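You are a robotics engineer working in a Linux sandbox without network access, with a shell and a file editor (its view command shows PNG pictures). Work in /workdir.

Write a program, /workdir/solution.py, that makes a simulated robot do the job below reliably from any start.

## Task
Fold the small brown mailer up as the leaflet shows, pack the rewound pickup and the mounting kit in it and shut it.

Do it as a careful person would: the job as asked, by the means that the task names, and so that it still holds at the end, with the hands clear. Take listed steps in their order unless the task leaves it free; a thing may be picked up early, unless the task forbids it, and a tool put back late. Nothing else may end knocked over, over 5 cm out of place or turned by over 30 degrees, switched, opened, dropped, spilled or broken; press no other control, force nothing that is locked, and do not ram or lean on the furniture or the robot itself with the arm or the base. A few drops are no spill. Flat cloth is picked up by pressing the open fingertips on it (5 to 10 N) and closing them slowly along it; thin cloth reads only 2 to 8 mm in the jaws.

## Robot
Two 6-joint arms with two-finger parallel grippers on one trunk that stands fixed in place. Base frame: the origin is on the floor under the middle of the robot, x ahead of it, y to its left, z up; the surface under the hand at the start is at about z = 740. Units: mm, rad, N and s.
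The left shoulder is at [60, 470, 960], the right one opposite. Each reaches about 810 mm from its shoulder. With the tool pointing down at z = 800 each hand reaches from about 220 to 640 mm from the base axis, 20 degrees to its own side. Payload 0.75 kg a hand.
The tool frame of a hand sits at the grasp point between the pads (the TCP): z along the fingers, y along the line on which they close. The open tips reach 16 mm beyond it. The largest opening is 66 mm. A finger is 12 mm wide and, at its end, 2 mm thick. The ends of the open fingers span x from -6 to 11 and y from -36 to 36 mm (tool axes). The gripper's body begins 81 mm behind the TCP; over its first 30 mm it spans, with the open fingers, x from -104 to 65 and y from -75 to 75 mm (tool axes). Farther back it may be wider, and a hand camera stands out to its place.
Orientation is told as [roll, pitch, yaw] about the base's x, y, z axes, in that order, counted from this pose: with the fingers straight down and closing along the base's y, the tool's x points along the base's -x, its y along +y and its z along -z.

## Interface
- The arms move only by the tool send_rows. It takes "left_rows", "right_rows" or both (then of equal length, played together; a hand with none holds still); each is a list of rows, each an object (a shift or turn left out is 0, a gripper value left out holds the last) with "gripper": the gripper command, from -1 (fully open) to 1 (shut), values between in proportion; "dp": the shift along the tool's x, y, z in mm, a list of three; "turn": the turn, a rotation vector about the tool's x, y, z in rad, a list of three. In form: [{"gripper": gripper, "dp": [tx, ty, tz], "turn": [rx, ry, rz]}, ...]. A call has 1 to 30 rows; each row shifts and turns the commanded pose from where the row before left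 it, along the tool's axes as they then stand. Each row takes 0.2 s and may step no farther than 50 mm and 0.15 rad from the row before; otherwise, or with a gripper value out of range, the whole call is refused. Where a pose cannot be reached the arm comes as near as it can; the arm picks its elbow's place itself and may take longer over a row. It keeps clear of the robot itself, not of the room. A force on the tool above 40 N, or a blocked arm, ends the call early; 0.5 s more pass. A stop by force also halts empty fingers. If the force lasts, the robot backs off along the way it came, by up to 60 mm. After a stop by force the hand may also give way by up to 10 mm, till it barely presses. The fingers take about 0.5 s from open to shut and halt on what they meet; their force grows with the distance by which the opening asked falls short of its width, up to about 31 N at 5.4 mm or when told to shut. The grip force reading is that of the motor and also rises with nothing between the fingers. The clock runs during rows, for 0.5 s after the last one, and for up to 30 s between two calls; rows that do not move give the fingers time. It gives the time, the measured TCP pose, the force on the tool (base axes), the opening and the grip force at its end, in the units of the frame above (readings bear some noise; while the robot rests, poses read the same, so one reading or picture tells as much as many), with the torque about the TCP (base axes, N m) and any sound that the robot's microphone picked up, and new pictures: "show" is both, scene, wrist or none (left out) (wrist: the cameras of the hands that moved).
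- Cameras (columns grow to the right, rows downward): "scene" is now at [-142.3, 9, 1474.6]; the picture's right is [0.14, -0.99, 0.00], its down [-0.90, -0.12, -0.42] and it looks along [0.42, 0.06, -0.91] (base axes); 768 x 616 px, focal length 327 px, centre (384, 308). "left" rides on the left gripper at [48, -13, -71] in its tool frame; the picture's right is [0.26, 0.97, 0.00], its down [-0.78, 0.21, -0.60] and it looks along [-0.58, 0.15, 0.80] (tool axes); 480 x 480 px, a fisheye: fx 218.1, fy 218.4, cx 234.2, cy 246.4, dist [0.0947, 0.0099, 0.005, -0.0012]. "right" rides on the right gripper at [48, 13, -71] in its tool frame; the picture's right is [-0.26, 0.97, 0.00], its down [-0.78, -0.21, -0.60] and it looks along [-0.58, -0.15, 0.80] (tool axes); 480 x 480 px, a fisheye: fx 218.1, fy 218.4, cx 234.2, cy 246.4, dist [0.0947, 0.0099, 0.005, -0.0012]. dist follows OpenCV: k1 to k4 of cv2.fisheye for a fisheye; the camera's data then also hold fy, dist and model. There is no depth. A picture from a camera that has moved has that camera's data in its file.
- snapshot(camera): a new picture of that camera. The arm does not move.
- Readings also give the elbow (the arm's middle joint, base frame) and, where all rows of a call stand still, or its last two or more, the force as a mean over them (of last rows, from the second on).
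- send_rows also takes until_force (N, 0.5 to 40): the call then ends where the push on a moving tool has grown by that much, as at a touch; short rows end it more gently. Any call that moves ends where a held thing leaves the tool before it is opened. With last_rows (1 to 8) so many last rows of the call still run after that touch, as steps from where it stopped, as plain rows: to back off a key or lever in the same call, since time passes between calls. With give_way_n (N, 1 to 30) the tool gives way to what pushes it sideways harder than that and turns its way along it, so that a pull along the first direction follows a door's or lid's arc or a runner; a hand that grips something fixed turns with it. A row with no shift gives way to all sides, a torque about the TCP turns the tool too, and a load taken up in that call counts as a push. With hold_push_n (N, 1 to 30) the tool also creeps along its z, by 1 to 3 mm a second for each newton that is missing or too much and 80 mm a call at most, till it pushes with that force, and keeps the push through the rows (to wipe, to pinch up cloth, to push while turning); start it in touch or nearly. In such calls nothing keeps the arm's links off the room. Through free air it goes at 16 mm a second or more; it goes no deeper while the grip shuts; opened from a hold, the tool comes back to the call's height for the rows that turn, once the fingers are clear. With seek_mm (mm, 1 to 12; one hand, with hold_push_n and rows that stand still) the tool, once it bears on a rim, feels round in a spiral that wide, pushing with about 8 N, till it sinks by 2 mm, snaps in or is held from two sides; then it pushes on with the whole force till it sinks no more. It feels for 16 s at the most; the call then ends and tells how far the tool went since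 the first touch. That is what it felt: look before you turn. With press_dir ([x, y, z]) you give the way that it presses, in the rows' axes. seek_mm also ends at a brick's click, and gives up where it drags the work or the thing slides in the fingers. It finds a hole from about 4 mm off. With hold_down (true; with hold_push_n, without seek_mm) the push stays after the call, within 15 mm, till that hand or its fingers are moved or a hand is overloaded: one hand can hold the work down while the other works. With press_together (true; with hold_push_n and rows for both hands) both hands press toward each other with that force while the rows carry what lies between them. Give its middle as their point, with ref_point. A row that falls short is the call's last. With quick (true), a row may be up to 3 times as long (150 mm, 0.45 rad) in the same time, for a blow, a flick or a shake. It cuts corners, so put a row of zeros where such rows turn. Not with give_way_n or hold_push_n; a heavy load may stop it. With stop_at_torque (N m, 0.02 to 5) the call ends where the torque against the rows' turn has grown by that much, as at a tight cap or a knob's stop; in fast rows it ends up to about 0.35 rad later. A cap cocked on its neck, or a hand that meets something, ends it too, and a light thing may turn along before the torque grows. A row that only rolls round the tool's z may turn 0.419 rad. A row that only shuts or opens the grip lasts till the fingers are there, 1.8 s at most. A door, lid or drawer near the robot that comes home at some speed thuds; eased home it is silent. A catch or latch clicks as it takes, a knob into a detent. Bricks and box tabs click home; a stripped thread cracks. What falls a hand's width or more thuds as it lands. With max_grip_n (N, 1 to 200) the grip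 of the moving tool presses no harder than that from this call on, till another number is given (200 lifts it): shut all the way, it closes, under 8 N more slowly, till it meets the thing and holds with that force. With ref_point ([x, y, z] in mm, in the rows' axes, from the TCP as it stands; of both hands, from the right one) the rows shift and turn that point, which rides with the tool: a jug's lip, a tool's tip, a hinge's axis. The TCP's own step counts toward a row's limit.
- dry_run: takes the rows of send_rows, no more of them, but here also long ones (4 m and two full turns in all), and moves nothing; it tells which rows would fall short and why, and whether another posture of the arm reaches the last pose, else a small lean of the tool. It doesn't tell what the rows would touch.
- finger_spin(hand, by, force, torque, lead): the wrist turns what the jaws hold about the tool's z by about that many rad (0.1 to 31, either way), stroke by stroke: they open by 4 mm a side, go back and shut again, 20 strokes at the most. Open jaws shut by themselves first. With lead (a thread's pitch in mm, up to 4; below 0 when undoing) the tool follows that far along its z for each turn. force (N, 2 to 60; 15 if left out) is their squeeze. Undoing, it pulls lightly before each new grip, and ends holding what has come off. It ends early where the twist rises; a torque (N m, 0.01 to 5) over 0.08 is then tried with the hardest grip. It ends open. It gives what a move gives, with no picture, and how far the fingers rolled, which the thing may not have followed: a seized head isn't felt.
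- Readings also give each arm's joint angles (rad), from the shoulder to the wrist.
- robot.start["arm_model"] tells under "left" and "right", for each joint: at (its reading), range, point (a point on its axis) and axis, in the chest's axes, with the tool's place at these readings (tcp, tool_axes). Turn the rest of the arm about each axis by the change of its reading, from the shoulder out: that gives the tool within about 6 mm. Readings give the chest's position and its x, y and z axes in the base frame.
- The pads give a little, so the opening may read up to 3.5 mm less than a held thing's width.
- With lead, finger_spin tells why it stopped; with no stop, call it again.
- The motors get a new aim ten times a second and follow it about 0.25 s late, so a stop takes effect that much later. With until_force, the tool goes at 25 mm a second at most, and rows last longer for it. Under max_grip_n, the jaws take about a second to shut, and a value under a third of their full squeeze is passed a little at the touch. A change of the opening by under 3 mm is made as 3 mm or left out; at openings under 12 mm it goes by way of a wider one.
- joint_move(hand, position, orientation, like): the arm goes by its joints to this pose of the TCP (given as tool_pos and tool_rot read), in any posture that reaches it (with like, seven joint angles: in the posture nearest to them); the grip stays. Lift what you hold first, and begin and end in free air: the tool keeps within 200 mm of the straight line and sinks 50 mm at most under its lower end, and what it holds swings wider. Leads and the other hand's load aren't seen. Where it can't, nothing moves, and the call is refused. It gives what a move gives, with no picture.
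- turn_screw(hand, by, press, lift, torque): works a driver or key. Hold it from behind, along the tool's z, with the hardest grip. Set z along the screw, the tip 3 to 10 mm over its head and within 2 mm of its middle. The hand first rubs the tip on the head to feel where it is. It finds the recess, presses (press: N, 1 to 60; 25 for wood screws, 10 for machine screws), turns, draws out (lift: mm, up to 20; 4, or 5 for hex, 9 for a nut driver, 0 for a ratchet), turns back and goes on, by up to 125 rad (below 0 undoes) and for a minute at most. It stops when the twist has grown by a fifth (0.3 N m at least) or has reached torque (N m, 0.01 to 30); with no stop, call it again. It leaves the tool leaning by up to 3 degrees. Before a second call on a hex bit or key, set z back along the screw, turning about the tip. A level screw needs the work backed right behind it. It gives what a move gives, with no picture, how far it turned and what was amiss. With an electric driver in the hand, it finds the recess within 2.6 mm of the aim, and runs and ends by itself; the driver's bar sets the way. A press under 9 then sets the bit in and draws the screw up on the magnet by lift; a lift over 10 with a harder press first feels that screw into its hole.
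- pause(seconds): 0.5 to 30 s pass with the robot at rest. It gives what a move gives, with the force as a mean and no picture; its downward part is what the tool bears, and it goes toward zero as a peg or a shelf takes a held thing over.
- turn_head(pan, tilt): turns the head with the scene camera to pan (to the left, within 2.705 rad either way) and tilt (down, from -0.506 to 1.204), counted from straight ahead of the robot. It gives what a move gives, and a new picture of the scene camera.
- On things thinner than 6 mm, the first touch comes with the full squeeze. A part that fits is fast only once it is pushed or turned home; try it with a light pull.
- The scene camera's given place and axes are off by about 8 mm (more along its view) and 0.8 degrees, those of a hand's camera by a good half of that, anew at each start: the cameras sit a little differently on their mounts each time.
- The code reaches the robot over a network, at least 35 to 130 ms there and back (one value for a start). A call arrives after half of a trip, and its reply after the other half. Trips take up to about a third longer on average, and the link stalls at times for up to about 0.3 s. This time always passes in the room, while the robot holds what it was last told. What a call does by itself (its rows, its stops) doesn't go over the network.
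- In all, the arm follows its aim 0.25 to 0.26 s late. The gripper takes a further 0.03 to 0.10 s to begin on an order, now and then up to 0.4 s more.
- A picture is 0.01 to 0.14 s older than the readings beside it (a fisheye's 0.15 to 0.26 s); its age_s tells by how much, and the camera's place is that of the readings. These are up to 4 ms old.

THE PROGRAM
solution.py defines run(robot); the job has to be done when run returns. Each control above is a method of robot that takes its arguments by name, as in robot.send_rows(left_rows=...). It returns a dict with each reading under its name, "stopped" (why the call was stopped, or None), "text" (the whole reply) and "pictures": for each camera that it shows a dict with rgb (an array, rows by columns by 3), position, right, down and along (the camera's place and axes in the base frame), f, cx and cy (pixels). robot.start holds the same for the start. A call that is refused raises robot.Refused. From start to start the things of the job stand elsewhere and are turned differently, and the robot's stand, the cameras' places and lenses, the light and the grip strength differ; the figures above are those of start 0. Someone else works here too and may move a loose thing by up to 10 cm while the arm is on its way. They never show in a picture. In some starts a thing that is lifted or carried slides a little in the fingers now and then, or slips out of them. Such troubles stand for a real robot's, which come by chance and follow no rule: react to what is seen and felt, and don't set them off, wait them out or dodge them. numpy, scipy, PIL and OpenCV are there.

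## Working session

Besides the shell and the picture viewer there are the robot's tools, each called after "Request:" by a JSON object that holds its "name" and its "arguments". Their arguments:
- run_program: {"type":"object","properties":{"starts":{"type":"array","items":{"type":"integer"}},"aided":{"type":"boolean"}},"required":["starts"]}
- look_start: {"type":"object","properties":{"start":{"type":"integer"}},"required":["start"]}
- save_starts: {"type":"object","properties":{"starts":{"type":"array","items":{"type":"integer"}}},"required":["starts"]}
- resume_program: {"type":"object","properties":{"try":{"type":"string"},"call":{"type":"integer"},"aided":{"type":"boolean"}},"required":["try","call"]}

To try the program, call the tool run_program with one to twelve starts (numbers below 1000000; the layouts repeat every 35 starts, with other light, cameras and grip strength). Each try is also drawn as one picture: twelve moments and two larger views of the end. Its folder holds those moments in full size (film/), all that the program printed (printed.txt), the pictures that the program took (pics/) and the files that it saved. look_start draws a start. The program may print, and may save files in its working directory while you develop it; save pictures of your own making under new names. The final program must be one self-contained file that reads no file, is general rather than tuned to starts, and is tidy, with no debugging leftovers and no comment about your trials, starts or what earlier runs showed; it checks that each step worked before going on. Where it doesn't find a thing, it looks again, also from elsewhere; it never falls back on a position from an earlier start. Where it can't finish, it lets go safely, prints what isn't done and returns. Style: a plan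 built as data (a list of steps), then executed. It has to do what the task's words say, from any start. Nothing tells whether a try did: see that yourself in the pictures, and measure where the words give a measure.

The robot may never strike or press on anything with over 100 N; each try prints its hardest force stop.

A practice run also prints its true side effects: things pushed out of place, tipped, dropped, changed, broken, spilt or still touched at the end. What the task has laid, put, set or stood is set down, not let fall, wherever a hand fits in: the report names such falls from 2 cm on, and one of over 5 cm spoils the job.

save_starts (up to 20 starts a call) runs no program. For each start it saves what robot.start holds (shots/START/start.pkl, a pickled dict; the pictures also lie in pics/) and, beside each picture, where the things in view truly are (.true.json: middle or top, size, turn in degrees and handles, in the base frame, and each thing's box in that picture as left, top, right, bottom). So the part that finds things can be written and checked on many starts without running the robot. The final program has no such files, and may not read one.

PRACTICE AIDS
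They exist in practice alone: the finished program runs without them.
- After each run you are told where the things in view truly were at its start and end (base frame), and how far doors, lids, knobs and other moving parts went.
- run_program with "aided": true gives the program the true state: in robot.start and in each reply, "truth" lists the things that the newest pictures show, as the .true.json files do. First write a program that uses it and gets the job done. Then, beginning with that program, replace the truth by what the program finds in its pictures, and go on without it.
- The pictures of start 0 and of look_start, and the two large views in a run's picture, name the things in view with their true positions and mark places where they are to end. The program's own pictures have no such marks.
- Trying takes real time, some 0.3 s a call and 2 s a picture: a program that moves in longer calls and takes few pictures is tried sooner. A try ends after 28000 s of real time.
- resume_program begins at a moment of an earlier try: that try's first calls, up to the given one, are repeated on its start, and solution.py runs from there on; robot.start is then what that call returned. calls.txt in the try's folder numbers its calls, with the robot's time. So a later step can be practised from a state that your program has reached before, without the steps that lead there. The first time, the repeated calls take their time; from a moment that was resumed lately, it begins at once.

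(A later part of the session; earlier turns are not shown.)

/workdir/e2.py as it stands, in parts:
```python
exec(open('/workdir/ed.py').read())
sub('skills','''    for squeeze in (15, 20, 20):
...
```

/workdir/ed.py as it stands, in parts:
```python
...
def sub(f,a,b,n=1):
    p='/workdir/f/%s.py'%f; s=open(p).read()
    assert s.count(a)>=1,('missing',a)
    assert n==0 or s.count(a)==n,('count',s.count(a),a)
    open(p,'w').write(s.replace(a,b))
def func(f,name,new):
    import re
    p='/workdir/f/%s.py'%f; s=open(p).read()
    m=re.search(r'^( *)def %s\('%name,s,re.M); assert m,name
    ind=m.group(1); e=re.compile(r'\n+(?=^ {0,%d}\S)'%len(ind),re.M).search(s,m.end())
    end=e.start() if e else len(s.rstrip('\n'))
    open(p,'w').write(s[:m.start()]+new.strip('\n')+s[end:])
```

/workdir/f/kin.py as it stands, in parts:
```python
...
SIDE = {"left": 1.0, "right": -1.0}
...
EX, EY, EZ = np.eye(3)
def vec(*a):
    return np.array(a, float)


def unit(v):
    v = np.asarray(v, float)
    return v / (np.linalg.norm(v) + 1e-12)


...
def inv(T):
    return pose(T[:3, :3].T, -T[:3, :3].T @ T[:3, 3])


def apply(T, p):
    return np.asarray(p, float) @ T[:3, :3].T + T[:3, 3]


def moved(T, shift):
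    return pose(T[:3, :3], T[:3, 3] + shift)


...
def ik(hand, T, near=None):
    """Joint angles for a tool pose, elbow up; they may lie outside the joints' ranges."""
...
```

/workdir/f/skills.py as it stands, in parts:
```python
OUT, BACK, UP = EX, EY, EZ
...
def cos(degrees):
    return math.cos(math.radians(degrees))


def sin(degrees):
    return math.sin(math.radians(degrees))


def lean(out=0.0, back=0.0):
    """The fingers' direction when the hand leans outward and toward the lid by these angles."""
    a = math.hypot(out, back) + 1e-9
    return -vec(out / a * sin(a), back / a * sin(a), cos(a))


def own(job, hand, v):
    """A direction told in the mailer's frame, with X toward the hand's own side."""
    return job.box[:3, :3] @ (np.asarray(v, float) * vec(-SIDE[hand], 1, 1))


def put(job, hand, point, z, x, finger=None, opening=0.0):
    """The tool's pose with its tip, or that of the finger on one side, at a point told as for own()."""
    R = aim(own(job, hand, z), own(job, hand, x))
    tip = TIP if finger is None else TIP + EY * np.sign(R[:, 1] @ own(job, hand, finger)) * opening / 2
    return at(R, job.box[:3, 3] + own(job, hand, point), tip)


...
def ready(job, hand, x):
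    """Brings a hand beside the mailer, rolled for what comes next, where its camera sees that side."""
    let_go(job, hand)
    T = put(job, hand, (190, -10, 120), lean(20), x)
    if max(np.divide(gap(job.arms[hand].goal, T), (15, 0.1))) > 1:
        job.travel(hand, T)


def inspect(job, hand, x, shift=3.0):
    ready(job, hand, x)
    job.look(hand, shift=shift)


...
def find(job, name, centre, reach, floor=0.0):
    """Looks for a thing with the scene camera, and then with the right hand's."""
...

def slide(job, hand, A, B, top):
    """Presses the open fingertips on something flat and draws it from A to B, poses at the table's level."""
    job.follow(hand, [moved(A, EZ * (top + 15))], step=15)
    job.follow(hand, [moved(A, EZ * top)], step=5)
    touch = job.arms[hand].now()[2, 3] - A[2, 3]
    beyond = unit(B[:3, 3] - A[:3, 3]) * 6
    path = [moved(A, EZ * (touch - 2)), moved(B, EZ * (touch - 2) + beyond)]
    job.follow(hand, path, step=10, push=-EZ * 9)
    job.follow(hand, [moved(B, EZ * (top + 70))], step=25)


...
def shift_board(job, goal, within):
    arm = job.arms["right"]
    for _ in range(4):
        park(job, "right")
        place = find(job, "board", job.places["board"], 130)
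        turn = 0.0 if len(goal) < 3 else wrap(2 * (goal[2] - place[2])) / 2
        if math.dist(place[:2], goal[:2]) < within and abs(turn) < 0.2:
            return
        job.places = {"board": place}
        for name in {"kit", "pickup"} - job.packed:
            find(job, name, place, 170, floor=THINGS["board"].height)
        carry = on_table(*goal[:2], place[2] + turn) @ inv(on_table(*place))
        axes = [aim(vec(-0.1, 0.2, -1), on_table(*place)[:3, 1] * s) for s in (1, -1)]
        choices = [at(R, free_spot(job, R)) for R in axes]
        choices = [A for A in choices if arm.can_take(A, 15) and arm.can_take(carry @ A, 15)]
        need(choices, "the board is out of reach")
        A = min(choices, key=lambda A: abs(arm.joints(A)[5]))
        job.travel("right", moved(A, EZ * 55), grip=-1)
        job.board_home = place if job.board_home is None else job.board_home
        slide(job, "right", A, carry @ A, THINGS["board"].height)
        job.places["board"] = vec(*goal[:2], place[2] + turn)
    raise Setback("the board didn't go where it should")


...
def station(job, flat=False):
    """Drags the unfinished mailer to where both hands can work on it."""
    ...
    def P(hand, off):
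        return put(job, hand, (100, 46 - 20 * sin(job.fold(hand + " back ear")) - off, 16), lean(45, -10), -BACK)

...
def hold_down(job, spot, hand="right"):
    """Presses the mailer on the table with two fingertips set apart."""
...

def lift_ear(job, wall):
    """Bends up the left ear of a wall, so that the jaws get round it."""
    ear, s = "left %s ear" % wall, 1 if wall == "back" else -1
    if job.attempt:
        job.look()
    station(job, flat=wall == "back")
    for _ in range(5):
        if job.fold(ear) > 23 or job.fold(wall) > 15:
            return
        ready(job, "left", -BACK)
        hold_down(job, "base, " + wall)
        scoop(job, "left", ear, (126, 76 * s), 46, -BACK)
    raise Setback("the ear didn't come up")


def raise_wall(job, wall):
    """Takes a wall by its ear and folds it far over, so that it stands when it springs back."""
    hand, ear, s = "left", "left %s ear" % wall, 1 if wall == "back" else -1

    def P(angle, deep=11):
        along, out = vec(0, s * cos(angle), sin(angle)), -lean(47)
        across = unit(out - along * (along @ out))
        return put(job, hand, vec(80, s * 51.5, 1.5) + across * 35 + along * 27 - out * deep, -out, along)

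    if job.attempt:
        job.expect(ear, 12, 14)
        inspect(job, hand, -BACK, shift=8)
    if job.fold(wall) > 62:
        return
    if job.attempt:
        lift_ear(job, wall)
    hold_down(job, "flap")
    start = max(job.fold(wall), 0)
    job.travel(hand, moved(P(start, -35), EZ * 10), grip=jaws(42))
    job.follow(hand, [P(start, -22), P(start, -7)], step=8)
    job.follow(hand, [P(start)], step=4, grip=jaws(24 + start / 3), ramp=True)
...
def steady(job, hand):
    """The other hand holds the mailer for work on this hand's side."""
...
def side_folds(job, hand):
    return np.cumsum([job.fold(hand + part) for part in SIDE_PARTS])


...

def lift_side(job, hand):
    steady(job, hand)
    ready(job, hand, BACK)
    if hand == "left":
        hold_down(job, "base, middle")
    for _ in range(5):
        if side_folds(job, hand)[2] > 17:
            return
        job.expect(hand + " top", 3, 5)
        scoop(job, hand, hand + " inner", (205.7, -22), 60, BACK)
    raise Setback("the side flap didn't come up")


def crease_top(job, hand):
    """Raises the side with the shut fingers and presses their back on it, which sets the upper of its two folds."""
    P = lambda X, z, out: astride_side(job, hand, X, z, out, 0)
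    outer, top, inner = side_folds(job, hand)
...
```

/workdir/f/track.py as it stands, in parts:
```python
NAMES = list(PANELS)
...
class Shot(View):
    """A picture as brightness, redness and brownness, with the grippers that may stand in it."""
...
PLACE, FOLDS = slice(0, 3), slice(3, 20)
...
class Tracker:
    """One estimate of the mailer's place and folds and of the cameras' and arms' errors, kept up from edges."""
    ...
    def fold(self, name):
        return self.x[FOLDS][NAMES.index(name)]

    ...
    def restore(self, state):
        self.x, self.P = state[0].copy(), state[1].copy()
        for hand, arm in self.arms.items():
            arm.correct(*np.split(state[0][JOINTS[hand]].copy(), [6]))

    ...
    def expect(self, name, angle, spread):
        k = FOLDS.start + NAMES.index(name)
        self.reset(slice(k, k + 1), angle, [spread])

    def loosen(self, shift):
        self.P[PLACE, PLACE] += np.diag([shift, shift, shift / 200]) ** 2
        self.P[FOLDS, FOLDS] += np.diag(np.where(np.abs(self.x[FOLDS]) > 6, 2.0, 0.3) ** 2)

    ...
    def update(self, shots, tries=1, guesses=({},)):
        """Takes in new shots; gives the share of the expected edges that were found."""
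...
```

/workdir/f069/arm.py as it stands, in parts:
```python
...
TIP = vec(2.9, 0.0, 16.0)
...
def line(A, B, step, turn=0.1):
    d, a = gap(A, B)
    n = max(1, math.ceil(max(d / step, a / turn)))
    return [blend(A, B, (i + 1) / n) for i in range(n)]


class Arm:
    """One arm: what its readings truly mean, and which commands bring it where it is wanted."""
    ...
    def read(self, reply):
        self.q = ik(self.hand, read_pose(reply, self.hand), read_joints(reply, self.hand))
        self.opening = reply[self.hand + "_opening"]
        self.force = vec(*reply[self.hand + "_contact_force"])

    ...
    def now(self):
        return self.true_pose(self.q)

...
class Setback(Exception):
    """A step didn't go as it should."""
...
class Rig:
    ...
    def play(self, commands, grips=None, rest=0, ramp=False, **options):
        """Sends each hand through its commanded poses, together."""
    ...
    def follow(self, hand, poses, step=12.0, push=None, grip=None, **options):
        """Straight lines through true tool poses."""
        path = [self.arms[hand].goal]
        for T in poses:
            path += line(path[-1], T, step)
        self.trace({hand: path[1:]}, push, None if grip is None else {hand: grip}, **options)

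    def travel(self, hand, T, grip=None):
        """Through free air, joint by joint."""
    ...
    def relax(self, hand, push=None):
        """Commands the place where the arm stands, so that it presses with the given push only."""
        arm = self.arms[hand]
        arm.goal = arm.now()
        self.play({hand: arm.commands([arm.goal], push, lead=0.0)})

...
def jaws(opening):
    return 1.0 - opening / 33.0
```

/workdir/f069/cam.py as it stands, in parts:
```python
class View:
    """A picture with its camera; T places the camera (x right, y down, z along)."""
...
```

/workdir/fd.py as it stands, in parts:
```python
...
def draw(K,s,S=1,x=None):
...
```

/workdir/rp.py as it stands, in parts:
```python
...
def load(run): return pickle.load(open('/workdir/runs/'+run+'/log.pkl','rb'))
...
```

Request:
{"name": "run_program", "arguments": {"starts": [82,87], "aided": true}}

```text
start 82: the program ran to its end; ended at 200 s after 108 calls; force stops 0; side effects: parcel goods was pushed out of place; picture: runs/070_start82/film.png
truly, at the start (base frame, mm): small brown mailer middle [280.0, 304.0, 741.0], turned -90.0 degrees; rewound pickup middle [360.0, 23.0, 756.0], turned -174.0 degrees; small brown mailer inside top [284.0, 304.0, 743.0], turned -90.0 degrees; mounting kit middle [369.0, -58.0, 756.0], turned -174.0 degrees; small brown mailer right inner wall middle [280.0, 127.0, 741.0], turned to -0.0 degrees (shut 90.0, open 0.0); order board middle [365.0, -20.0, 744.0], turned -174.0 degrees; small brown mailer right wall top middle [280.0, 159.0, 741.0], turned to -0.0 degrees (shut 90.0, open 0.0); small brown mailer right outer wall middle [280.0, 191.0, 741.0], turned to -0.0 degrees (shut 90.0, open 0.0); small brown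 mailer right back ear middle [359.0, 202.0, 741.0], turned to 0.0 degrees (shut 90.0, open 0.0); small brown mailer right front ear middle [200.0, 202.0, 741.0], turned to -0.0 degrees (shut 90.0, open 0.0); small brown mailer left outer wall middle [281.0, 417.0, 741.0], turned to -0.0 degrees (shut 90.0, open 0.0); small brown mailer left back ear middle [360.0, 406.0, 741.0], turned to 0.0 degrees (shut 90.0, open 0.0); small brown mailer left wall top middle [281.0, 450.0, 741.0], turned to -0.0 degrees (shut 90.0, open 0.0); small brown mailer right lid wing middle [441.0, 210.0, 741.0], turned to 0.0 degrees (shut 90.0, open 0.0); small brown mailer back wall middle [362.0, 304.0, 741.0], turned to -0.0 degrees (shut 90.0, open 0.0); small brown mailer left front ear middle [201.0, 407.0, 741.0], turned to -0.0 degrees (shut 90.0, open 0.0)
truly, at the end (base frame, mm): small brown mailer middle [280.0, 304.0, 741.0], turned -90.0 degrees; rewound pickup middle [393.0, -97.0, 756.0], turned -179.0 degrees; small brown mailer inside top [284.0, 304.0, 743.0], turned -90.0 degrees; mounting kit middle [385.0, -190.0, 756.0], turned 173.0 degrees; small brown mailer left inner wall middle [281.0, 482.0, 741.0], turned to -0.0 degrees (shut 90.0, open 0.0); small brown mailer left wall top middle [281.0, 450.0, 741.0], turned to -0.0 degrees (shut 90.0, open 0.0); small brown mailer left back ear middle [360.0, 406.0, 741.0], turned to 0.0 degrees (shut 90.0, open 0.0); small brown mailer left outer wall middle [281.0, 417.0, 741.0], turned to -0.0 degrees (shut 90.0, open 0.0); small brown mailer left lid wing middle [442.0, 397.0, 741.0], turned to 0.0 degrees (shut 90.0, open 0.0); small brown mailer left front ear middle [201.0, 407.0, 741.0], turned to -0.0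 degrees (shut 90.0, open 0.0); small brown mailer back wall middle [362.0, 304.0, 741.0], turned to -0.0 degrees (shut 90.0, open 0.0); small brown mailer lid middle [441.0, 304.0, 741.0], turned to -0.0 degrees (shut 90.0, open 0.0); small brown mailer front wall middle [200.0, 305.0, 741.0], turned to 0.0 degrees (shut 90.0, open 0.0); small brown mailer tuck flap middle [516.0, 303.0, 741.0], turned to -0.0 degrees (shut 90.0, open 0.0); red band t-shirt middle [627.0, -273.0, 777.0], its own corners (two of the hem, then the upper outer ends) [[686.0, -247.0, 741.0], [636.0, -294.0, 741.0], [522.0, -261.0, 745.0], [601.0, -232.0, 741.0]], the middle of its top edge [615.0, -259.0, 816.0], 16% lying open; small brown mailer right back ear middle [359.0, 202.0, 741.0], turned to 0.0 degrees (shut 90.0, open 0.0)
truly, parts that move: small brown mailer right inner wall turns from 90 (shut) to 0 (open) degrees: -0 at the start, -0 to -0 on the way, -0 at the end; small brown mailer right wall top turns from 90 (shut) to 0 (open) degrees: -0 at the start, -0 to -0 on the way, -0 at the end; small brown mailer right outer wall turns from 90 (shut) to 0 (open) degrees: -0 at the start, -0 to -0 on the way, -0 at the end; small brown mailer right back ear turns from 90 (shut) to 0 (open) degrees: 0 at the start, 0 to 0 on the way, 0 at the end; small brown mailer right front ear turns from 90 (shut) to 0 (open) degrees: -0 at the start, -0 to -0 on the way, -0 at the end; small brown mailer left outer wall turns from 90 (shut) to 0 (open) degrees: -0 at the start, -0 to -0 on the way, -0 at the end; small brown mailer left back ear turns from 90 (shut) to 0 (open) degrees: 0 at the start, 0 to 0 on the way, 0 at the end; small brown mailer left wall top turns from 90 (shut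) to 0 (open) degrees: -0 at the start, -0 to -0 on the way, -0 at the end

start 87: the program ran to its end; ended at 426 s after 255 calls; force stops 0; side effects: parcel goods was pushed out of place; pickup mailer right side is still touched; picture: runs/070_start87/film.png
truly, at the start (base frame, mm): small brown mailer middle [395.0, 322.0, 741.0], turned -99.0 degrees; rewound pickup middle [420.0, -123.0, 756.0], turned -11.0 degrees; small brown mailer inside top [399.0, 322.0, 743.0], turned -99.0 degrees; mounting kit middle [436.0, -43.0, 756.0], turned -11.0 degrees; small brown mailer front wall middle [316.0, 334.0, 741.0], turned to 0.0 degrees (shut 90.0, open 0.0); small brown mailer left front ear middle [332.0, 435.0, 741.0], turned to -0.0 degrees (shut 90.0, open 0.0); small brown mailer left outer wall middle [412.0, 434.0, 741.0], turned to -0.0 degrees (shut 90.0, open 0.0); small brown mailer left wall top middle [417.0, 466.0, 741.0], turned to -0.0 degrees (shut 90.0, open 0.0); small brown mailer right front ear middle [301.0, 233.0, 741.0], turned to -0.0 degrees (shut 90.0, open 0.0); small brown mailer left inner wall middle [422.0, 498.0, 741.0], turned to -0.0 degrees (shut 90.0, open 0.0); small brown mailer back wall middle [476.0, 310.0, 741.0], turned to -0.0 degrees (shut 90.0, open 0.0); small brown mailer left back ear middle [489.0, 411.0, 741.0], turned to 0.0 degrees (shut 90.0, open 0.0); small brown mailer right outer wall middle [378.0, 210.0, 741.0], turned to -0.0 degrees (shut 90.0, open 0.0); small brown mailer right wall top middle [374.0, 178.0, 741.0], turned to -0.0 degrees (shut 90.0, open 0.0); small brown mailer right back ear middle [459.0, 209.0, 741.0], turned to 0.0 degrees (shut 90.0, open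 0.0); small brown mailer lid middle [554.0, 298.0, 741.0], turned to -0.0 degrees (shut 90.0, open 0.0)
truly, at the end (base frame, mm): small brown mailer middle [400.0, 13.0, 742.0], turned -94.0 degrees; rewound pickup middle [378.0, -382.0, 756.0], turned -23.0 degrees; small brown mailer inside top [404.0, 13.0, 743.0], turned -94.0 degrees; mounting kit middle [415.0, -307.0, 756.0], turned -26.0 degrees; small brown mailer right wall top middle [391.0, -133.0, 741.0], turned to 0.8 degrees (shut 90.0, open 0.0); small brown mailer right outer wall middle [393.0, -100.0, 741.0], turned to -0.0 degrees (shut 90.0, open 0.0); small brown mailer right inner wall middle [389.0, -164.0, 742.0], turned to -0.0 degrees (shut 90.0, open 0.0); small brown mailer right back ear middle [452.0, -92.0, 769.0], turned to -13.0 degrees (shut 90.0, open 0.0); small brown mailer right front ear middle [314.0, -84.0, 742.0], turned to 1.4 degrees (shut 90.0, open 0.0); small brown mailer right lid wing middle [452.0, -84.0, 850.0], turned to 0.1 degrees (shut 90.0, open 0.0); small brown mailer left lid wing middle [464.0, 103.0, 850.0], turned to 0.1 degrees (shut 90.0, open 0.0); small brown mailer left inner wall middle [411.0, 191.0, 742.0], turned to -0.0 degrees (shut 90.0, open 0.0); small brown mailer left wall top middle [409.0, 159.0, 742.0], turned to -0.0 degrees (shut 90.0, open 0.0); small brown mailer left back ear middle [460.0, 112.0, 769.0], turned to -1.0 degrees (shut 90.0, open 0.0); small brown mailer back wall middle [453.0, 10.0, 771.0], turned to 86.4 degrees (shut 90.0, open 0.0); small brown mailer left outer wall middle [407.0, 126.0, 742.0], turned to 0.1 degrees (shut 90.0, open 0.0)
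truly, parts that move: small brown mailer front wall turns from 90 (shut) to 0 (open) degrees: 0 at the start, 0 to 0.1 on the way, 0.1 at the end; small brown mailer left front ear turns from 90 (shut) to 0 (open) degrees: -0 at the start, -0 to -0 on the way, 0 at the end; small brown mailer left outer wall turns from 90 (shut) to 0 (open) degrees: -0 at the start, -0 to 0.1 on the way, 0.1 at the end; small brown mailer left wall top turns from 90 (shut) to 0 (open) degrees: -0 at the start, -0 to -0 on the way, -0 at the end; small brown mailer right front ear turns from 90 (shut) to 0 (open) degrees: -0 at the start, -0 to 1.4 on the way, 1.4 at the end; small brown mailer left inner wall turns from 90 (shut) to 0 (open) degrees: -0 at the start, -0 to -0 on the way, -0 at the end; small brown mailer back wall turns from 90 (shut) to 0 (open) degrees: -0 at the start, -0 to 146.3 on the way, 86.4 at the end; small brown mailer left back ear turns from 90 (shut) to 0 (open) degrees: 0 at the start, -38.8 to 68.5 on the way, -1 at the end
```

```bash
cd /workdir; ./sh_ 070_start82 56 80 170; echo; ./sh_ 070_start87 165 240 170; python3 - <<'E'
import re
L=[l.split() for l in open('/workdir/runs/069_start87/calls.txt')]
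print(''.join({'snapshot':'S','pause':'p','send_rows':'r','joint_move':'J'}.get(l[-1],'?') for l in L))
E
```

```text
   56 calibrate:12 r at 245 44 135 err -0 -1 -0 F 22 -8 -1 op 66 | | 275 305 -90 
L  58 calibrate:14 r share 0.79 off 0.0 0.0 -0.0°
   59 park:3 r at 615 161 195 err -170 109 5 F -7 14 -0 op 66 | | 275 305 -90 
S  62 find:5 board scene fit 0.77 at 364 -16 6 off 1 3 0 age 4
S  64 find:5 kit scene fit 0.48 at 367 -54 4 off 0 2 -2 age 0
S  66 find:5 pickup scene fit 0.79 at 358 25 6 off 0 1 0 age 0
   67 shift_board:17 r at 318 88 54 err 0 1 -1 F 16 -13 3 op 66 | | 275 305 -90 
   68 slide:2 r at 320 86 22 err 2 -1 -1 F 3 -1 5 op 66 | | 275 305 -90 
   69 slide:3 r at 317 88 14 err -2 1 6 F 10 -9 8 op 66 | | 275 305 -90 
   70 slide:7 r at 603 111 7 err -50 -9 -5 F -7 10 -5 op 66 | | 275 305 -90 
   72 slide:8 r at 649 120 78 err 1 0 -0 F 0 -2 -10 op 66 | | 275 305 -90 
   73 park:3 r at 785 53 190 err 0 0 -0 F 0 13 -0 op 66 | | 275 305 -90 
S  75 find:5 board scene fit 0.27 at 499 -365 39 off 110 -204 48 age 3
   76 overview:3 r at 772 121 161 err 2 1 1 F -2 -9 1 op 66 | | 275 305 -90 
S  78 find:5 board right fit 0.35 at 443 -334 -1 off 54 -173 8 age 6
XX 78 the board wasn't found

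  165 calibrate:12 l at -112 -26 135 err 1 1 0 F -8 -11 2 op 66 | | 400 26 -93 
L 167 calibrate:14 l share 0.95 off -0.0 0.0 0.0°
  168 calibrate:12 l at -113 -27 133 err 1 -0 -2 F 8 12 -4 op 66 | | 400 25 -93 
L 170 calibrate:14 l share 0.95 off 0.0 -0.0 0.0°
  171 calibrate:12 l at -197 27 84 err -0 -1 -1 F -0 -13 3 op 66 | | 400 25 -93 
L 173 calibrate:14 l share 0.95 off 0.0 0.0 0.0°
  174 calibrate:12 l at -36 36 135 err 1 -2 -0 F -18 -22 -3 op 66 | | 400 25 -93 
L 176 calibrate:14 l share 0.95 off 0.0 0.0 0.0°
  177 calibrate:12 l at -199 57 83 err -0 -1 -2 F 2 15 -8 op 66 | | 400 25 -93 
L 179 calibrate:14 l share 0.94 off 0.0 0.0 -0.0°
  180 calibrate:12 l at -191 -63 109 err 1 -1 -1 F 3 12 -7 op 66 | | 400 25 -93 
L 182 calibrate:14 l share 0.95 off 0.0 -0.0 -0.0°
  183 calibrate:12 l at -113 -108 100 err -82 -26 -35 F -7 -9 2 op 66 | | 400 25 -93 
L 187 calibrate:14 l share 0.94 off 0.0 -0.0 -0.0°
  188 station:24 l at -65 -6 62 err 38 -86 32 F -11 -13 3 op 0 | | 400 25 -93 
  190 station:24 r at 104 76 33 err 1 -4 3 F 10 -13 4 op 0 | | 400 25 -93 
L 194 station:25 slr share 0.96 off -0.0 0.1 -0.0°
  195 station:27 r at 102 79 8 err -2 -1 6 F 11 -14 10 op 0 | | 400 26 -93 
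  196 station:29 r at 103 78 8 err -7 -3 5 F -14 13 -0 op 0 | | 397 21 -92 
  197 station:30 r at 101 82 50 err -1 -1 -0 F 2 -2 -8 op 0 | | 397 19 -91 
L 201 station:32 slr share 0.96 off -0.3 0.2 -0.1°
  202 ready:5 l at -190 -8 120 err 1 1 -0 F 8 13 -5 op 0 | | 397 19 -91 
  203 ready:5 r at 188 -11 120 err -2 -2 -0 F -9 13 -4 op 0 | | 397 19 -91 
  204 hold_down:11 r at 87 13 31 err 0 -2 -0 F 8 -9 6 op 60 | | 397 19 -91 
L 207 hold_down:12 sl share 0.97 off -0.2 0.0 -0.1°
  208 hold_down:13 r at 66 14 9 err -2 -1 3 F 8 -9 10 op 60 | | 397 19 -91 
  209 hold_down:15 r at 66 14 9 err -1 -0 -0 F 3 -3 21 op 60 | | 397 19 -91 
  210 scoop:6 l at -97 75 28 err 1 -2 1 F -13 -16 3 op 66 | | 397 19 -91 
L 213 scoop:7 sl share 0.92 off -0.5 0.3 -0.2°
  214 scoop:8 l at -99 74 2 err -1 -2 2 F -7 -10 9 op 66 | | 397 19 -91 
  215 scoop:9 l at -100 73 2 err -1 -1 0 F -7 -10 2 op 66 | | 397 19 -91 
  216 scoop:10 l at -105 73 2 err -3 1 -0 F 3 8 3 op 42 | | 397 18 -92 
  217 scoop:12 l at -105 74 2 err -6 2 1 F -18 -17 6 op 43 | | 399 17 -93 
  218 scoop:18 l at -105 74 2 err -6 3 -2 F -10 -6 1 op 43 | | 399 17 -93 
  219 scoop:18 l at -105 74 4 err -6 3 -2 F 1 6 -9 op 43 | | 399 17 -93 
  220 scoop:18 l at -104 74 5 err -6 3 -4 F -2 4 -9 op 42 | lbe=4 | 399 17 -93 
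  221 scoop:18 l at -104 74 9 err -7 3 -4 F -4 1 -9 op 42 | lbe=8 | 399 17 -93 
  222 scoop:18 l at -103 74 13 err -7 4 -4 F -4 0 -9 op 42 | lbe=14 | 399 17 -93 
  223 scoop:18 l at -102 74 19 err -7 3 -3 F -5 0 -9 op 42 | lbe=21 | 399 17 -93 
  224 scoop:18 l at -99 74 25 err -7 4 -2 F -6 -0 -7 op 43 | lbe=30 | 400 17 -93 
  225 scoop:18 l at -94 74 32 err -7 4 -1 F -12 -8 -2 op 43 | lbe=40 | 400 17 -93 
  226 scoop:18 l at -85 74 41 err -5 3 3 F -17 -19 5 op 42 | lbe=56 | 400 17 -93 
  227 scoop:18 l at -75 74 47 err -4 3 5 F -17 -19 6 op 42 | lbe=68 | 400 17 -93 
  228 scoop:21 l at -75 71 71 err -0 0 -2 F -0 -1 -9 op 42 | lbe=32 | 400 17 -93 
  229 ready:5 l at -191 -17 118 err 1 2 -2 F 6 13 -3 op 42 | | 400 17 -93 
L 232 scoop:23 sl share 0.94 off -0.1 0.1 -0.1°
  233 let_go:16 r at 72 14 29 err -3 -0 0 F -10 10 -9 op 60 | | 400 17 -93 
  234 hold_down:11 r at 147 -0 30 err -4 0 -2 F -7 10 -10 op 60 | | 400 17 -93 
L 237 hold_down:12 sl share 0.95 off 0.1 0.1 -0.2°
  238 hold_down:13 r at 132 -1 9 err -3 -0 3 F 8 -11 12 op 60 | | 400 17 -93 
  239 hold_down:15 r at 133 -2 9 err -0 0 -0 F 3 3 19 op 60 | | 401 18 -93 
  240 raise_wall:18 l at -130 77 60 err -0 -1 1 F -4 -14 5 op 42 | | 401 18 -93 
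JJpSpSpSrpSrpSrpSrpSrpSrpSrrrpSrrpSrpSrpSrpSpSrpSrpSpSrrpSpSrpSpSJJpSrpSrpSrpSrpSrrpSrpSrpSrpSpSpSrrrrrrpSpSrrrrrpSSrrpSSSrrrpSSSrpSrpSrpSrpSrpSrpSrpSrrrpSrrpSrpSrpSrpSrppSrpSrpSrrrpSrrrpSSSrrrpSSSrrrpSSrrrpSSrrrrrrrrrrrrrrrrpSSrpSSrrrrrrrrrrrrrrrrpSSrpSSrrrrrrrpSSrpSSrrrrrrrrrpSSrpSSrrrrrrrpSSJrJpSrrpSSSrrrpSSSrrrpSSrrrpSSrrrrrrrrrrrrrrrrpSSrpSSrrrrrrrpSSrpSSrrrrrrrpSSrpSSrrrrrrrpSSrpSSrrrrrrrpSSJrJpSrrpSSrrrpSSrrrrrrrpSSrpSSrrrrrrrpSSrpSSrrrrrrrpSSrpSSrrrrrrrpSSrpSSrrrrrrrpSSJrJ
```

```bash
cd /workdir; ls runs/069_start87/pics/*.png | xargs -n1 basename | tr '\n' ' '; cat runs/069_start87/pics/$(ls runs/069_start87/pics | grep left.json | tail -1); cat fd.py; cat t11.py
```

```text
000_left.png 000_right.png 000_scene.png 005_scene.png 007_scene.png 009_scene.png 013_left.png 016_left.png 021_left.png 024_left.png 028_left.png 032_left.png 039_left.png 045_scene.png 049_right.png 052_right.png 056_right.png 058_scene.png 061_right.png 065_right.png 067_scene.png 072_right.png 074_scene.png 077_right.png 079_scene.png 083_scene.png 086_right.png 090_right.png 093_right.png 097_right.png 102_right.png 105_right.png 109_right.png 113_scene.png 115_scene.png 117_scene.png 126_scene.png 128_scene.png 136_scene.png 137_left.png 141_scene.png 142_left.png 143_right.png 148_scene.png 149_left.png 150_right.png 153_scene.png 156_right.png 159_right.png 163_right.png 166_right.png 169_right.png 173_right.png 179_right.png 184_scene.png 187_left.png 190_left.png 194_left.png 198_left.png 201_left.png 205_left.png 211_left.png 216_scene.png 217_left.png 218_right.png 223_scene.png 224_left.png 225_right.png 230_scene.png 231_left.png 236_scene.png 237_left.png 255_scene.png 256_left.png 259_scene.png 260_left.png 278_scene.png 279_left.png 282_scene.png 283_left.png 292_scene.png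 293_left.png 296_scene.png 297_left.png 308_scene.png 309_left.png 312_scene.png 313_left.png 322_scene.png 323_left.png 328_scene.png 332_scene.png 333_left.png 334_right.png 339_scene.png 340_left.png 341_right.png 346_scene.png 347_left.png 352_scene.png 353_left.png 371_scene.png 372_left.png 375_scene.png 376_left.png 385_scene.png 386_left.png 389_scene.png 390_left.png 399_scene.png 400_left.png 403_scene.png 404_left.png 413_scene.png 414_left.png 417_scene.png 418_left.png 427_scene.png 428_left.png 433_scene.png 437_scene.png 438_left.png 443_scene.png 444_left.png 453_scene.png 454_left.png 457_scene.png 458_left.png 467_scene.png 468_left.png 471_scene.png 472_left.png 481_scene.png 482_left.png 485_scene.png 486_left.png 495_scene.png 496_left.png 499_scene.png 500_left.png 509_scene.png 510_left.png {"position": [358.1, 227.0, 947.1], "right": [-0.2539, 0.8973, -0.361], "down": [0.782, 0.4102, 0.4693], "along": [0.5691, -0.1632, -0.8059], "f": 218.1, "cx": 234.2, "cy": 246.4, "fy": 218.4, "dist": [0.0947, 0.0099, 0.005, -0.0012], "model": "fisheye", "age_s": 0.189}import pickle, json, glob, os, sys, time
for _f in ('kin','cam','model','body','arm','track','job'): exec(compile(open('/workdir/f/%s.py'%_f).read(),_f+'.py','exec'))
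_s=open('/workdir/dev.py').read()
exec('\n'.join(l for l in _s.split('\n') if not l.startswith('exec(')))
def tname(n): return n.replace('small brown mailer', '').replace(' wall', '').replace(' lid', ' ' if 'wing' in n else ' lid').replace(' flap', '').strip().replace('  ', ' ')
def short(n): return ''.join(w[0] for w in n.split()) if ' ' in n else n
def place_of(M): return vec(M[0,3],M[1,3],math.atan2(M[1,0],M[0,0]))
def draw(K,s,S=1,x=None):
    x=K.x if x is None else x
    im=s.rgb;r=Rim(s,K.camera(s,x),K.frames(x),1.5 if s.name=='scene' else 3);o=np.zeros(2)
    if s.name=='scene':
        o=s.project(apply(on_table(*x[:3]),(0,30,30)),K.camera(s,x)).astype(int)-96;im=im[o[1]:o[1]+192,o[0]:o[0]+192];S*=2.5
    im=cv2.resize(im,None,fx=S,fy=S,interpolation=cv2.INTER_CUBIC).copy()
    for u,st in zip(r.uv,r.strength.max(1,initial=0)): cv2.circle(im,tuple(np.int32((u-o+.5)*S)),1,(0,255,0) if st>1.2 else (255,0,255),-1)
    return im
exec(open('/workdir/fd.py').read())
log=pickle.load(open(glob.glob('/workdir/runs/%s'%sys.argv[1])[0]+'/log.pkl','rb'))
ims=[]
for d in log:
    if d['kind']=='shot' and d['n'] in map(int,sys.argv[2:]):
        im=d['pic']['rgb']
        if d['name']=='scene': im=cv2.resize(im[60:300,264:504],(480,480),interpolation=cv2.INTER_CUBIC)
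        ims.append(im)
rows=[np.hstack(ims[i:i+3]+[ims[0]*0]*(3-len(ims[i:i+3]))) for i in range(0,len(ims),3)]
cv2.imwrite('/workdir/v/p.png',np.vstack(rows)[...,::-1])
```

```bash
cd /workdir; cat > t22.py <<'E'
exec(open('/workdir/fd.py').read())
# replay the unaided pictures of 069_start87 through the tracker, from the aided run's calibration
log=pickle.load(open('/workdir/runs/070_start87/log.pkl','rb'))
up=[d for d in log if d['kind']=='update' and d['n']==213][0]
sh=[d for d in log if d['kind']=='shot' and d['n']==213][0]
arms={}
for h in SIDE:
    a=Arm.__new__(Arm); a.__dict__.update(sh['arms'][h]); arms[h]=a
K=Tracker(arms); K.restore(up['post'])
def pic(n,name):
    p='/workdir/runs/069_start87/pics/%03d_%s'%(n,name); d=json.load(open(p+'.json')); d['rgb']=cv2.imread(p+'.png')[...,::-1]; return d
ims=[]
def look(n,op):
    pl=pic(n+1,'left'); arms['left'].q=ik('left',View(pl).T@inv(arms['left'].mount)); arms['left'].opening=op
    shots=[Shot('scene',pic(n,'scene'),arms),Shot('left',pl,arms)]
    K.loosen(3); s=K.update(shots,1)
    sd=np.sqrt(np.diag(K.P))[FOLDS]; i=NAMES.index('left back ear')
    print(n,'%.2f'%s,K.x[:3].round(2),'ear %.1f ~%.1f'%(K.fold('left back ear'),sd[i]),K.support[:,i].round(1),'back %.1f'%K.fold('back'))
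    ims.append(draw(K,shots[1]))
look(236,66)
K.expect('left back ear',0.45*(80-11),14); look(255,42); look(259,66)
K.expect('left back ear',0.45*(80-11),14); look(278,42); look(282,66)
K.expect('left back ear',0,14); look(292,42); look(296,66)
K.expect('left back ear',0,14); look(308,42)
K.expect('left back ear',0,14); look(509,42)
cv2.imwrite('v/p.png',np.vstack([np.hstack(ims[i:i+3]) for i in (0,3,6)])[...,::-1])
E
python3 t22.py
```

```text
236 0.92 [397.03  19.57  -1.59] ear -0.1 ~0.8 [26.6 26.6] back 0.2
255 0.94 [399.24  17.77  -1.62] ear 3.2 ~3.0 [22.2 23.2] back 0.2
259 0.93 [399.48  17.71  -1.62] ear 1.2 ~2.1 [27.4 27.4] back 0.1
278 0.95 [401.09  16.05  -1.65] ear 19.7 ~4.5 [24.6 26.6] back 0.2
282 0.89 [401.45  15.85  -1.65] ear 30.2 ~2.4 [38.3 44.1] back -0.0
292 0.96 [401.18  15.96  -1.65] ear 14.5 ~2.8 [26.7 27.7] back 0.0
296 0.92 [401.44  15.92  -1.65] ear 18.2 ~2.7 [32.8 32.8] back -0.1
308 0.96 [401.23  15.93  -1.65] ear 6.8 ~2.8 [26.9 27.9] back 0.0
509 0.96 [396.54  18.12  -1.61] ear 7.6 ~2.5 [28. 28.] back 0.2
```

View /workdir/v/p.png

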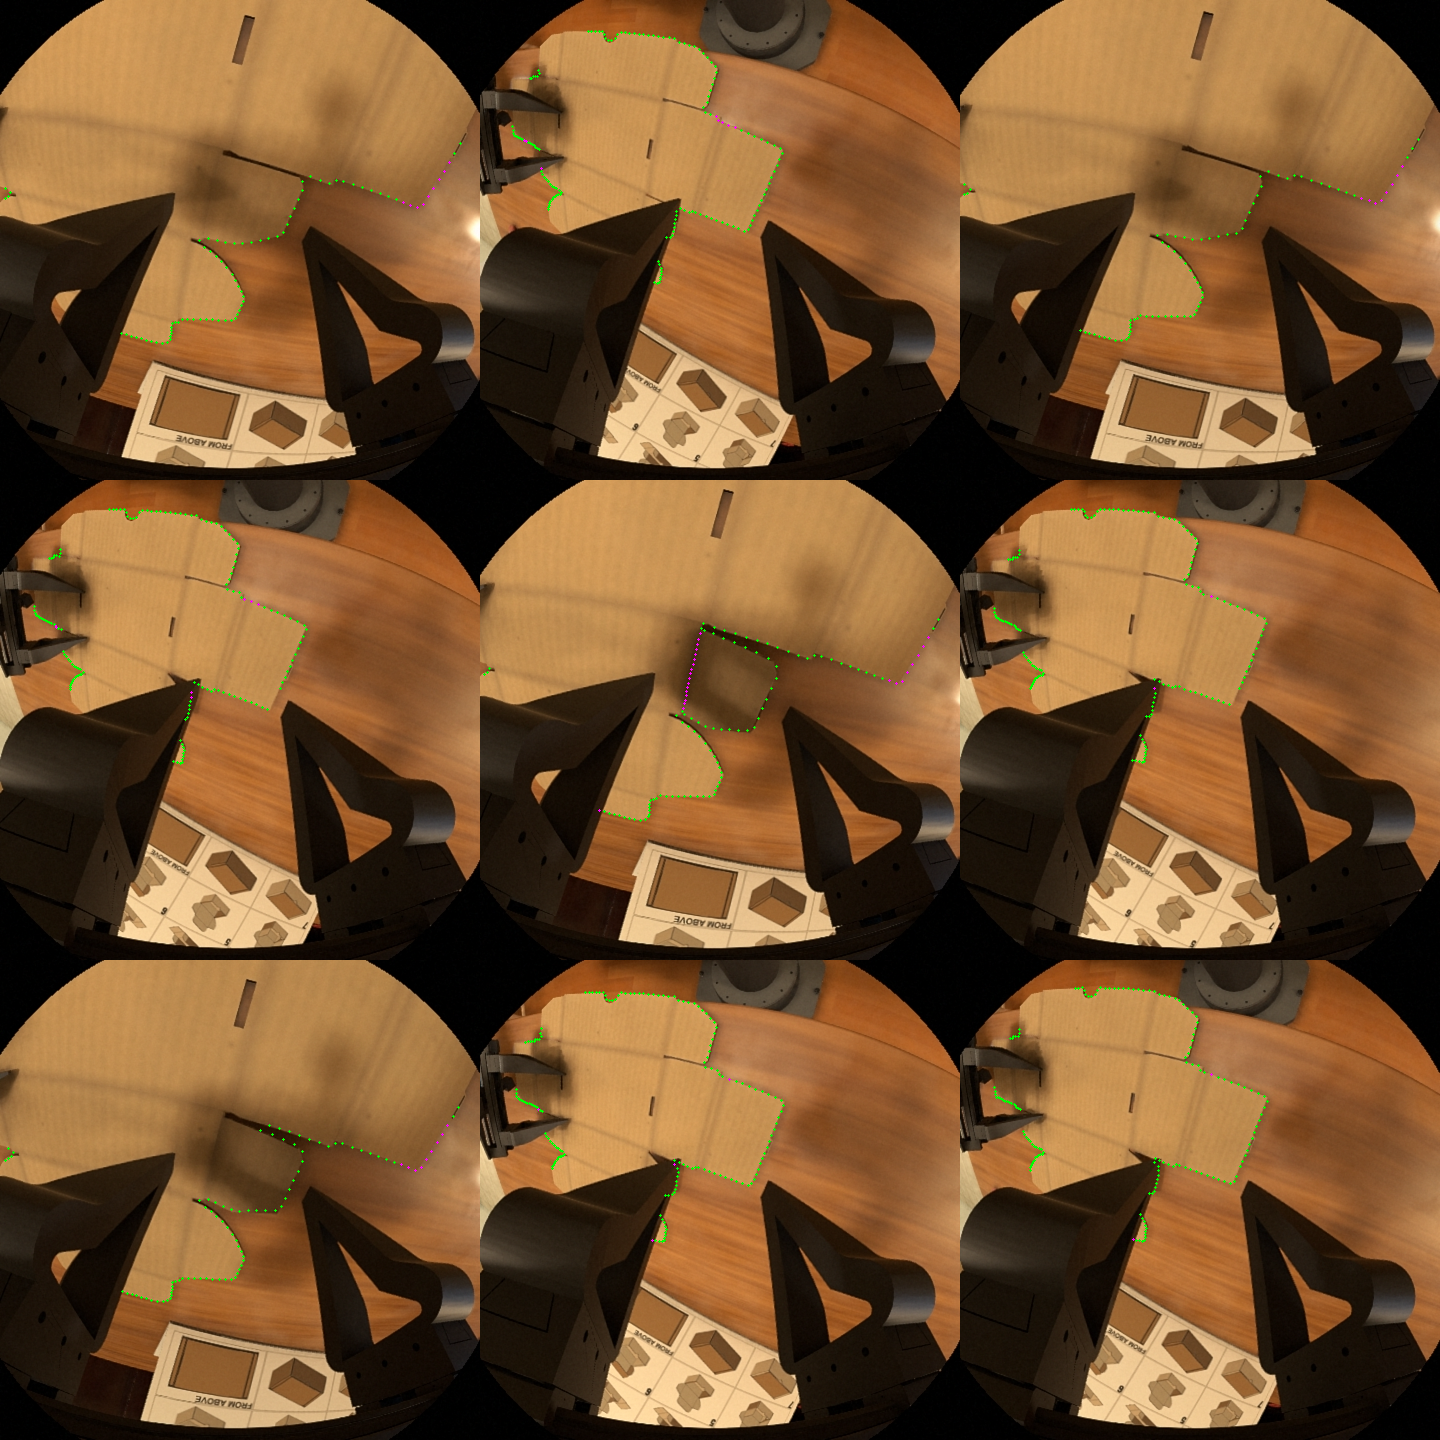

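```bash
cd /workdir; python3 - <<'E'
s=open('t22.py').read()
s=s[:s.index('look(236,66)')]+'''
for n in (236,259,282,296,312,352,375,389,403,417,443,457,471,485,499):
    for prior in (0,31):
        K.P[PLACE,PLACE]+=np.diag([3,3,.02])**2
        K.expect('left back ear',prior,14); look(n,66)
cv2.imwrite('v/p.png',np.hstack(ims[4:12:3])[...,::-1])
'''
open('t23.py','w').write(s)
E
python3 t23.py
```

```text
236 0.92 [397.03  19.58  -1.59] ear -0.4 ~2.5 [26.6 26.6] back 0.2
236 0.92 [397.07  19.54  -1.59] ear 0.6 ~2.6 [26.6 26.6] back 0.1
259 0.93 [399.5   17.88  -1.62] ear -0.6 ~2.4 [28.3 28.3] back 0.0
259 0.93 [399.58  17.81  -1.62] ear 0.4 ~2.6 [27.4 27.4] back -0.0
282 0.89 [401.4   16.04  -1.65] ear 32.5 ~2.3 [38.3 44.4] back -0.2
282 0.89 [401.42  16.06  -1.65] ear 33.5 ~2.3 [37.5 43.7] back -0.2
296 0.92 [401.44  16.04  -1.65] ear 23.7 ~2.6 [34.6 34.6] back -0.3
296 0.92 [401.42  16.08  -1.65] ear 24.7 ~2.6 [33.9 33.9] back -0.3
312 0.88 [401.48  16.09  -1.65] ear 32.0 ~2.3 [37.5 43.6] back -0.4
312 0.88 [401.47  16.14  -1.65] ear 33.0 ~2.3 [37.5 43.7] back -0.4
352 0.93 [395.16  19.7   -1.59] ear 13.2 ~2.9 [31.6 31.6] back -0.4
352 0.93 [395.01  19.72  -1.59] ear 15.0 ~3.0 [32.6 32.6] back -0.4
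375 0.90 [396.7   18.05  -1.61] ear 35.5 ~2.2 [39.3 43.1] back -0.5
375 0.90 [396.74  18.07  -1.61] ear 36.3 ~2.1 [39.3 43.2] back -0.6
389 0.93 [396.64  18.21  -1.61] ear 25.8 ~2.5 [33. 33.] back -0.7
389 0.92 [396.62  18.15  -1.61] ear 26.7 ~2.5 [40.6 42.2] back -0.7
403 0.92 [396.82  18.26  -1.61] ear 25.6 ~2.5 [33.7 33.7] back -0.8
403 0.91 [396.81  18.17  -1.61] ear 26.4 ~2.5 [39.7 42.1] back -0.8
417 0.92 [396.87  18.4   -1.61] ear 25.6 ~2.6 [33.7 33.7] back -0.9
417 0.91 [396.83  18.34  -1.61] ear 26.6 ~2.5 [40.8 42.9] back -0.9
443 0.92 [396.89  18.4   -1.61] ear 25.5 ~2.5 [33.7 33.7] back -1.0
443 0.91 [396.86  18.35  -1.61] ear 26.5 ~2.5 [40.4 42.9] back -1.0
457 0.92 [396.99  18.42  -1.61] ear 25.5 ~2.6 [33.7 33.7] back -1.0
457 0.91 [396.96  18.35  -1.61] ear 26.5 ~2.5 [40.4 42.8] back -1.1
471 0.93 [397.05  18.52  -1.61] ear 25.7 ~2.5 [35.9 35.9] back -1.0
471 0.91 [397.01  18.44  -1.61] ear 26.6 ~2.4 [39.7 42.1] back -1.0
485 0.93 [397.03  18.5   -1.61] ear 25.3 ~2.6 [33.7 33.7] back -1.1
485 0.92 [397.    18.43  -1.61] ear 26.3 ~2.5 [39.7 42.1] back -1.1
499 0.93 [397.05  18.53  -1.61] ear 25.3 ~2.6 [33.7 33.7] back -1.1
499 0.91 [397.01  18.42  -1.61] ear 26.3 ~2.5 [40.8 42.8] back -1.1
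```

```bash
cd /workdir; cat > e3.py <<'E'
exec(open('/workdir/ed.py').read())
func('skills','slide','''def slide(job, hand, A, B, top):
    """Presses the open fingertips on something flat and draws it from A to B, poses at the table's level."""
    job.follow(hand, [moved(A, EZ * (top + 15))], step=15)
    job.follow(hand, [moved(A, EZ * top)], step=5)
    stops = [A] + line(A, moved(B, unit(B[:3, 3] - A[:3, 3]) * 6), 70, 0.5)
    for stretch in zip(stops, stops[1:]):
        touch = job.arms[hand].now()[2, 3] - A[2, 3]
        job.follow(hand, [moved(T, EZ * (touch - 2)) for T in stretch], step=10, push=-EZ * 9)
    job.follow(hand, [moved(B, EZ * (top + 70))], step=25)
''')
sub('skills','''        place = find(job, "board", job.places["board"], 130)
''','''        way = np.subtract(goal[:2], job.places["board"][:2]) / 2
        place = find(job, "board", job.places["board"] + (*way, 0), np.abs(way) + 130)
''')
sub('skills','''        job.places["board"] = vec(*goal[:2], place[2] + turn)
''','')
func('skills','scoop','''def at_edge(job, hand, edge, x, offset, opening=66.0):
    """The tool's pose with the tip of the outer finger this far from a flat flap's edge."""
    return put(job, hand, vec(*edge, 0) + offset, lean(4), x, OUT, opening)


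def view_flap(job, hand, edge, x):
    """Looks at a flap from close above, with the open fingers to both sides of it."""
    job.travel(hand, at_edge(job, hand, edge, x, UP * 25 + OUT * 5), grip=-1)
    job.look(hand)


def scoop(job, hand, edge, radius, x):
    """The outer finger presses on a flap's cut edge and takes it up by friction; gives the angle it should keep."""
    arm, grip, press = job.arms[hand], 42, 11 + job.attempt
    P = lambda offset, opening=grip: at_edge(job, hand, edge, x, offset, opening)
    outward = lambda t: OUT * cos(t) + UP * sin(t)
    arc = lambda t, less: outward(t) * (radius - less) - OUT * radius
    job.follow(hand, [P(UP * height + OUT * 5, 66) for height in (10, -2)], step=4)
    job.relax(hand, -EZ * 4)
    job.play({}, {hand: jaws(grip)}, rest=1)
    ground = apply(arm.now(), TIP)[2] - apply(P(vec(0, 0, 0)), TIP)[2]
    job.follow(hand, [P(arc(0, press) + UP * min(ground - 1, 2))], step=6)
    lifted = angle = 0.0
    while angle < 75:
        lifted += min(3 + lifted / 6, 10)
        angle = math.degrees(lifted / radius)
        job.follow(hand, [P(arc(angle, np.interp(angle, [20, 70], [press, press / 2])))], step=4)
        if angle < 30 and (arm.now()[:3, 3] - arm.goal[:3, 3]) @ own(job, hand, outward(angle)) < 1.3:
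            break
    job.follow(hand, [P(arc(angle, -12)), P(arc(angle, -12) + UP * 15)], step=8)
    return max(0.45 * (angle - 11), 0)
''')
func('skills','lift_ear','''def lift_ear(job, wall):
    """Bends up the left ear of a wall, so that the jaws get round it."""
    hand, ear, edge = "left", "left %s ear" % wall, (126, 76 if wall == "back" else -76)
    above = lambda: at_edge(job, hand, edge, -BACK, UP * 65 + OUT * 5)
    if job.attempt:
        job.look()
    station(job, flat=wall == "back")
    if job.fold(wall) > 15:
        return
    ready(job, hand, -BACK)
    hold_down(job, "base, " + wall)
    if job.attempt:
        job.expect(ear, 15, 14)
    for _ in range(6):
        view_flap(job, hand, edge, -BACK)
        if job.fold(ear) > 22:
            job.follow(hand, [above()], step=20)
            return ready(job, hand, -BACK)
        job.expect(ear, scoop(job, hand, edge, 46, -BACK), 14)
        job.follow(hand, [above()], step=15, grip=-1)
    raise Setback("the ear didn't come up")
''')
func('skills','lift_side','''def lift_side(job, hand):
    """Bends up the last panel of a side, so that a finger gets under it."""
    edge = (205.7, -22)
    steady(job, hand)
    ready(job, hand, BACK)
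    if hand == "left":
        hold_down(job, "base, middle")
    for _ in range(5):
        if side_folds(job, hand)[2] > 17:
            return
        view_flap(job, hand, edge, BACK)
        job.expect(hand + " top", 3, 5)
        job.expect(hand + " inner", scoop(job, hand, edge, 60, BACK), 14)
        inspect(job, hand, BACK)
    raise Setback("the side flap didn't come up")
''')
sub('skills','''        job.expect(ear, 12, 14)
        inspect(job, hand, -BACK, shift=8)
''','''        inspect(job, hand, -BACK, shift=8)
''')
E
python3 e3.py; ./mk; grep -n "def shift_board" -A26 f/skills.py; cat ed.py
```

```text
168:def shift_board(job, goal, within):
169-    arm = job.arms["right"]
170-    for _ in range(4):
171-        park(job, "right")
172-        way = np.subtract(goal[:2], job.places["board"][:2]) / 2
173-        place = find(job, "board", job.places["board"] + (*way, 0), np.abs(way) + 130)
174-        turn = 0.0 if len(goal) < 3 else wrap(2 * (goal[2] - place[2])) / 2
175-        if math.dist(place[:2], goal[:2]) < within and abs(turn) < 0.2:
176-            return
177-        job.places = {"board": place}
178-        for name in {"kit", "pickup"} - job.packed:
179-            find(job, name, place, 170, floor=THINGS["board"].height)
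180-        carry = on_table(*goal[:2], place[2] + turn) @ inv(on_table(*place))
181-        axes = [aim(vec(-0.1, 0.2, -1), on_table(*place)[:3, 1] * s) for s in (1, -1)]
182-        choices = [at(R, free_spot(job, R)) for R in axes]
183-        choices = [A for A in choices if arm.can_take(A, 15) and arm.can_take(carry @ A, 15)]
184-        need(choices, "the board is out of reach")
185-        A = min(choices, key=lambda A: abs(arm.joints(A)[5]))
186-        job.travel("right", moved(A, EZ * 55), grip=-1)
187-        job.board_home = place if job.board_home is None else job.board_home
188-        slide(job, "right", A, carry @ A, THINGS["board"].height)
189-    raise Setback("the board didn't go where it should")
190-
191-
192-def set_board_aside(job):
193-    shift_board(job, (min(400.0, job.room_ahead(BOARD_ASIDE_Y, 100) - 110), BOARD_ASIDE_Y), 20)
194-
import sys
def sub(f,a,b,n=1):
    p='/workdir/f/%s.py'%f; s=open(p).read()
    assert s.count(a)>=1,('missing',a)
    assert n==0 or s.count(a)==n,('count',s.count(a),a)
    open(p,'w').write(s.replace(a,b))
def func(f,name,new):
    import re
    p='/workdir/f/%s.py'%f; s=open(p).read()
    m=re.search(r'^( *)def %s\('%name,s,re.M); assert m,name
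    ind=m.group(1); e=re.compile(r'\n+(?=^ {0,%d}\S)'%len(ind),re.M).search(s,m.end())
    end=e.start() if e else len(s.rstrip('\n'))
    open(p,'w').write(s[:m.start()]+new.strip('\n')+s[end:])
```

```bash
cd /workdir; rm -rf f071; cp -r f f071
```

```text
(no output)
```

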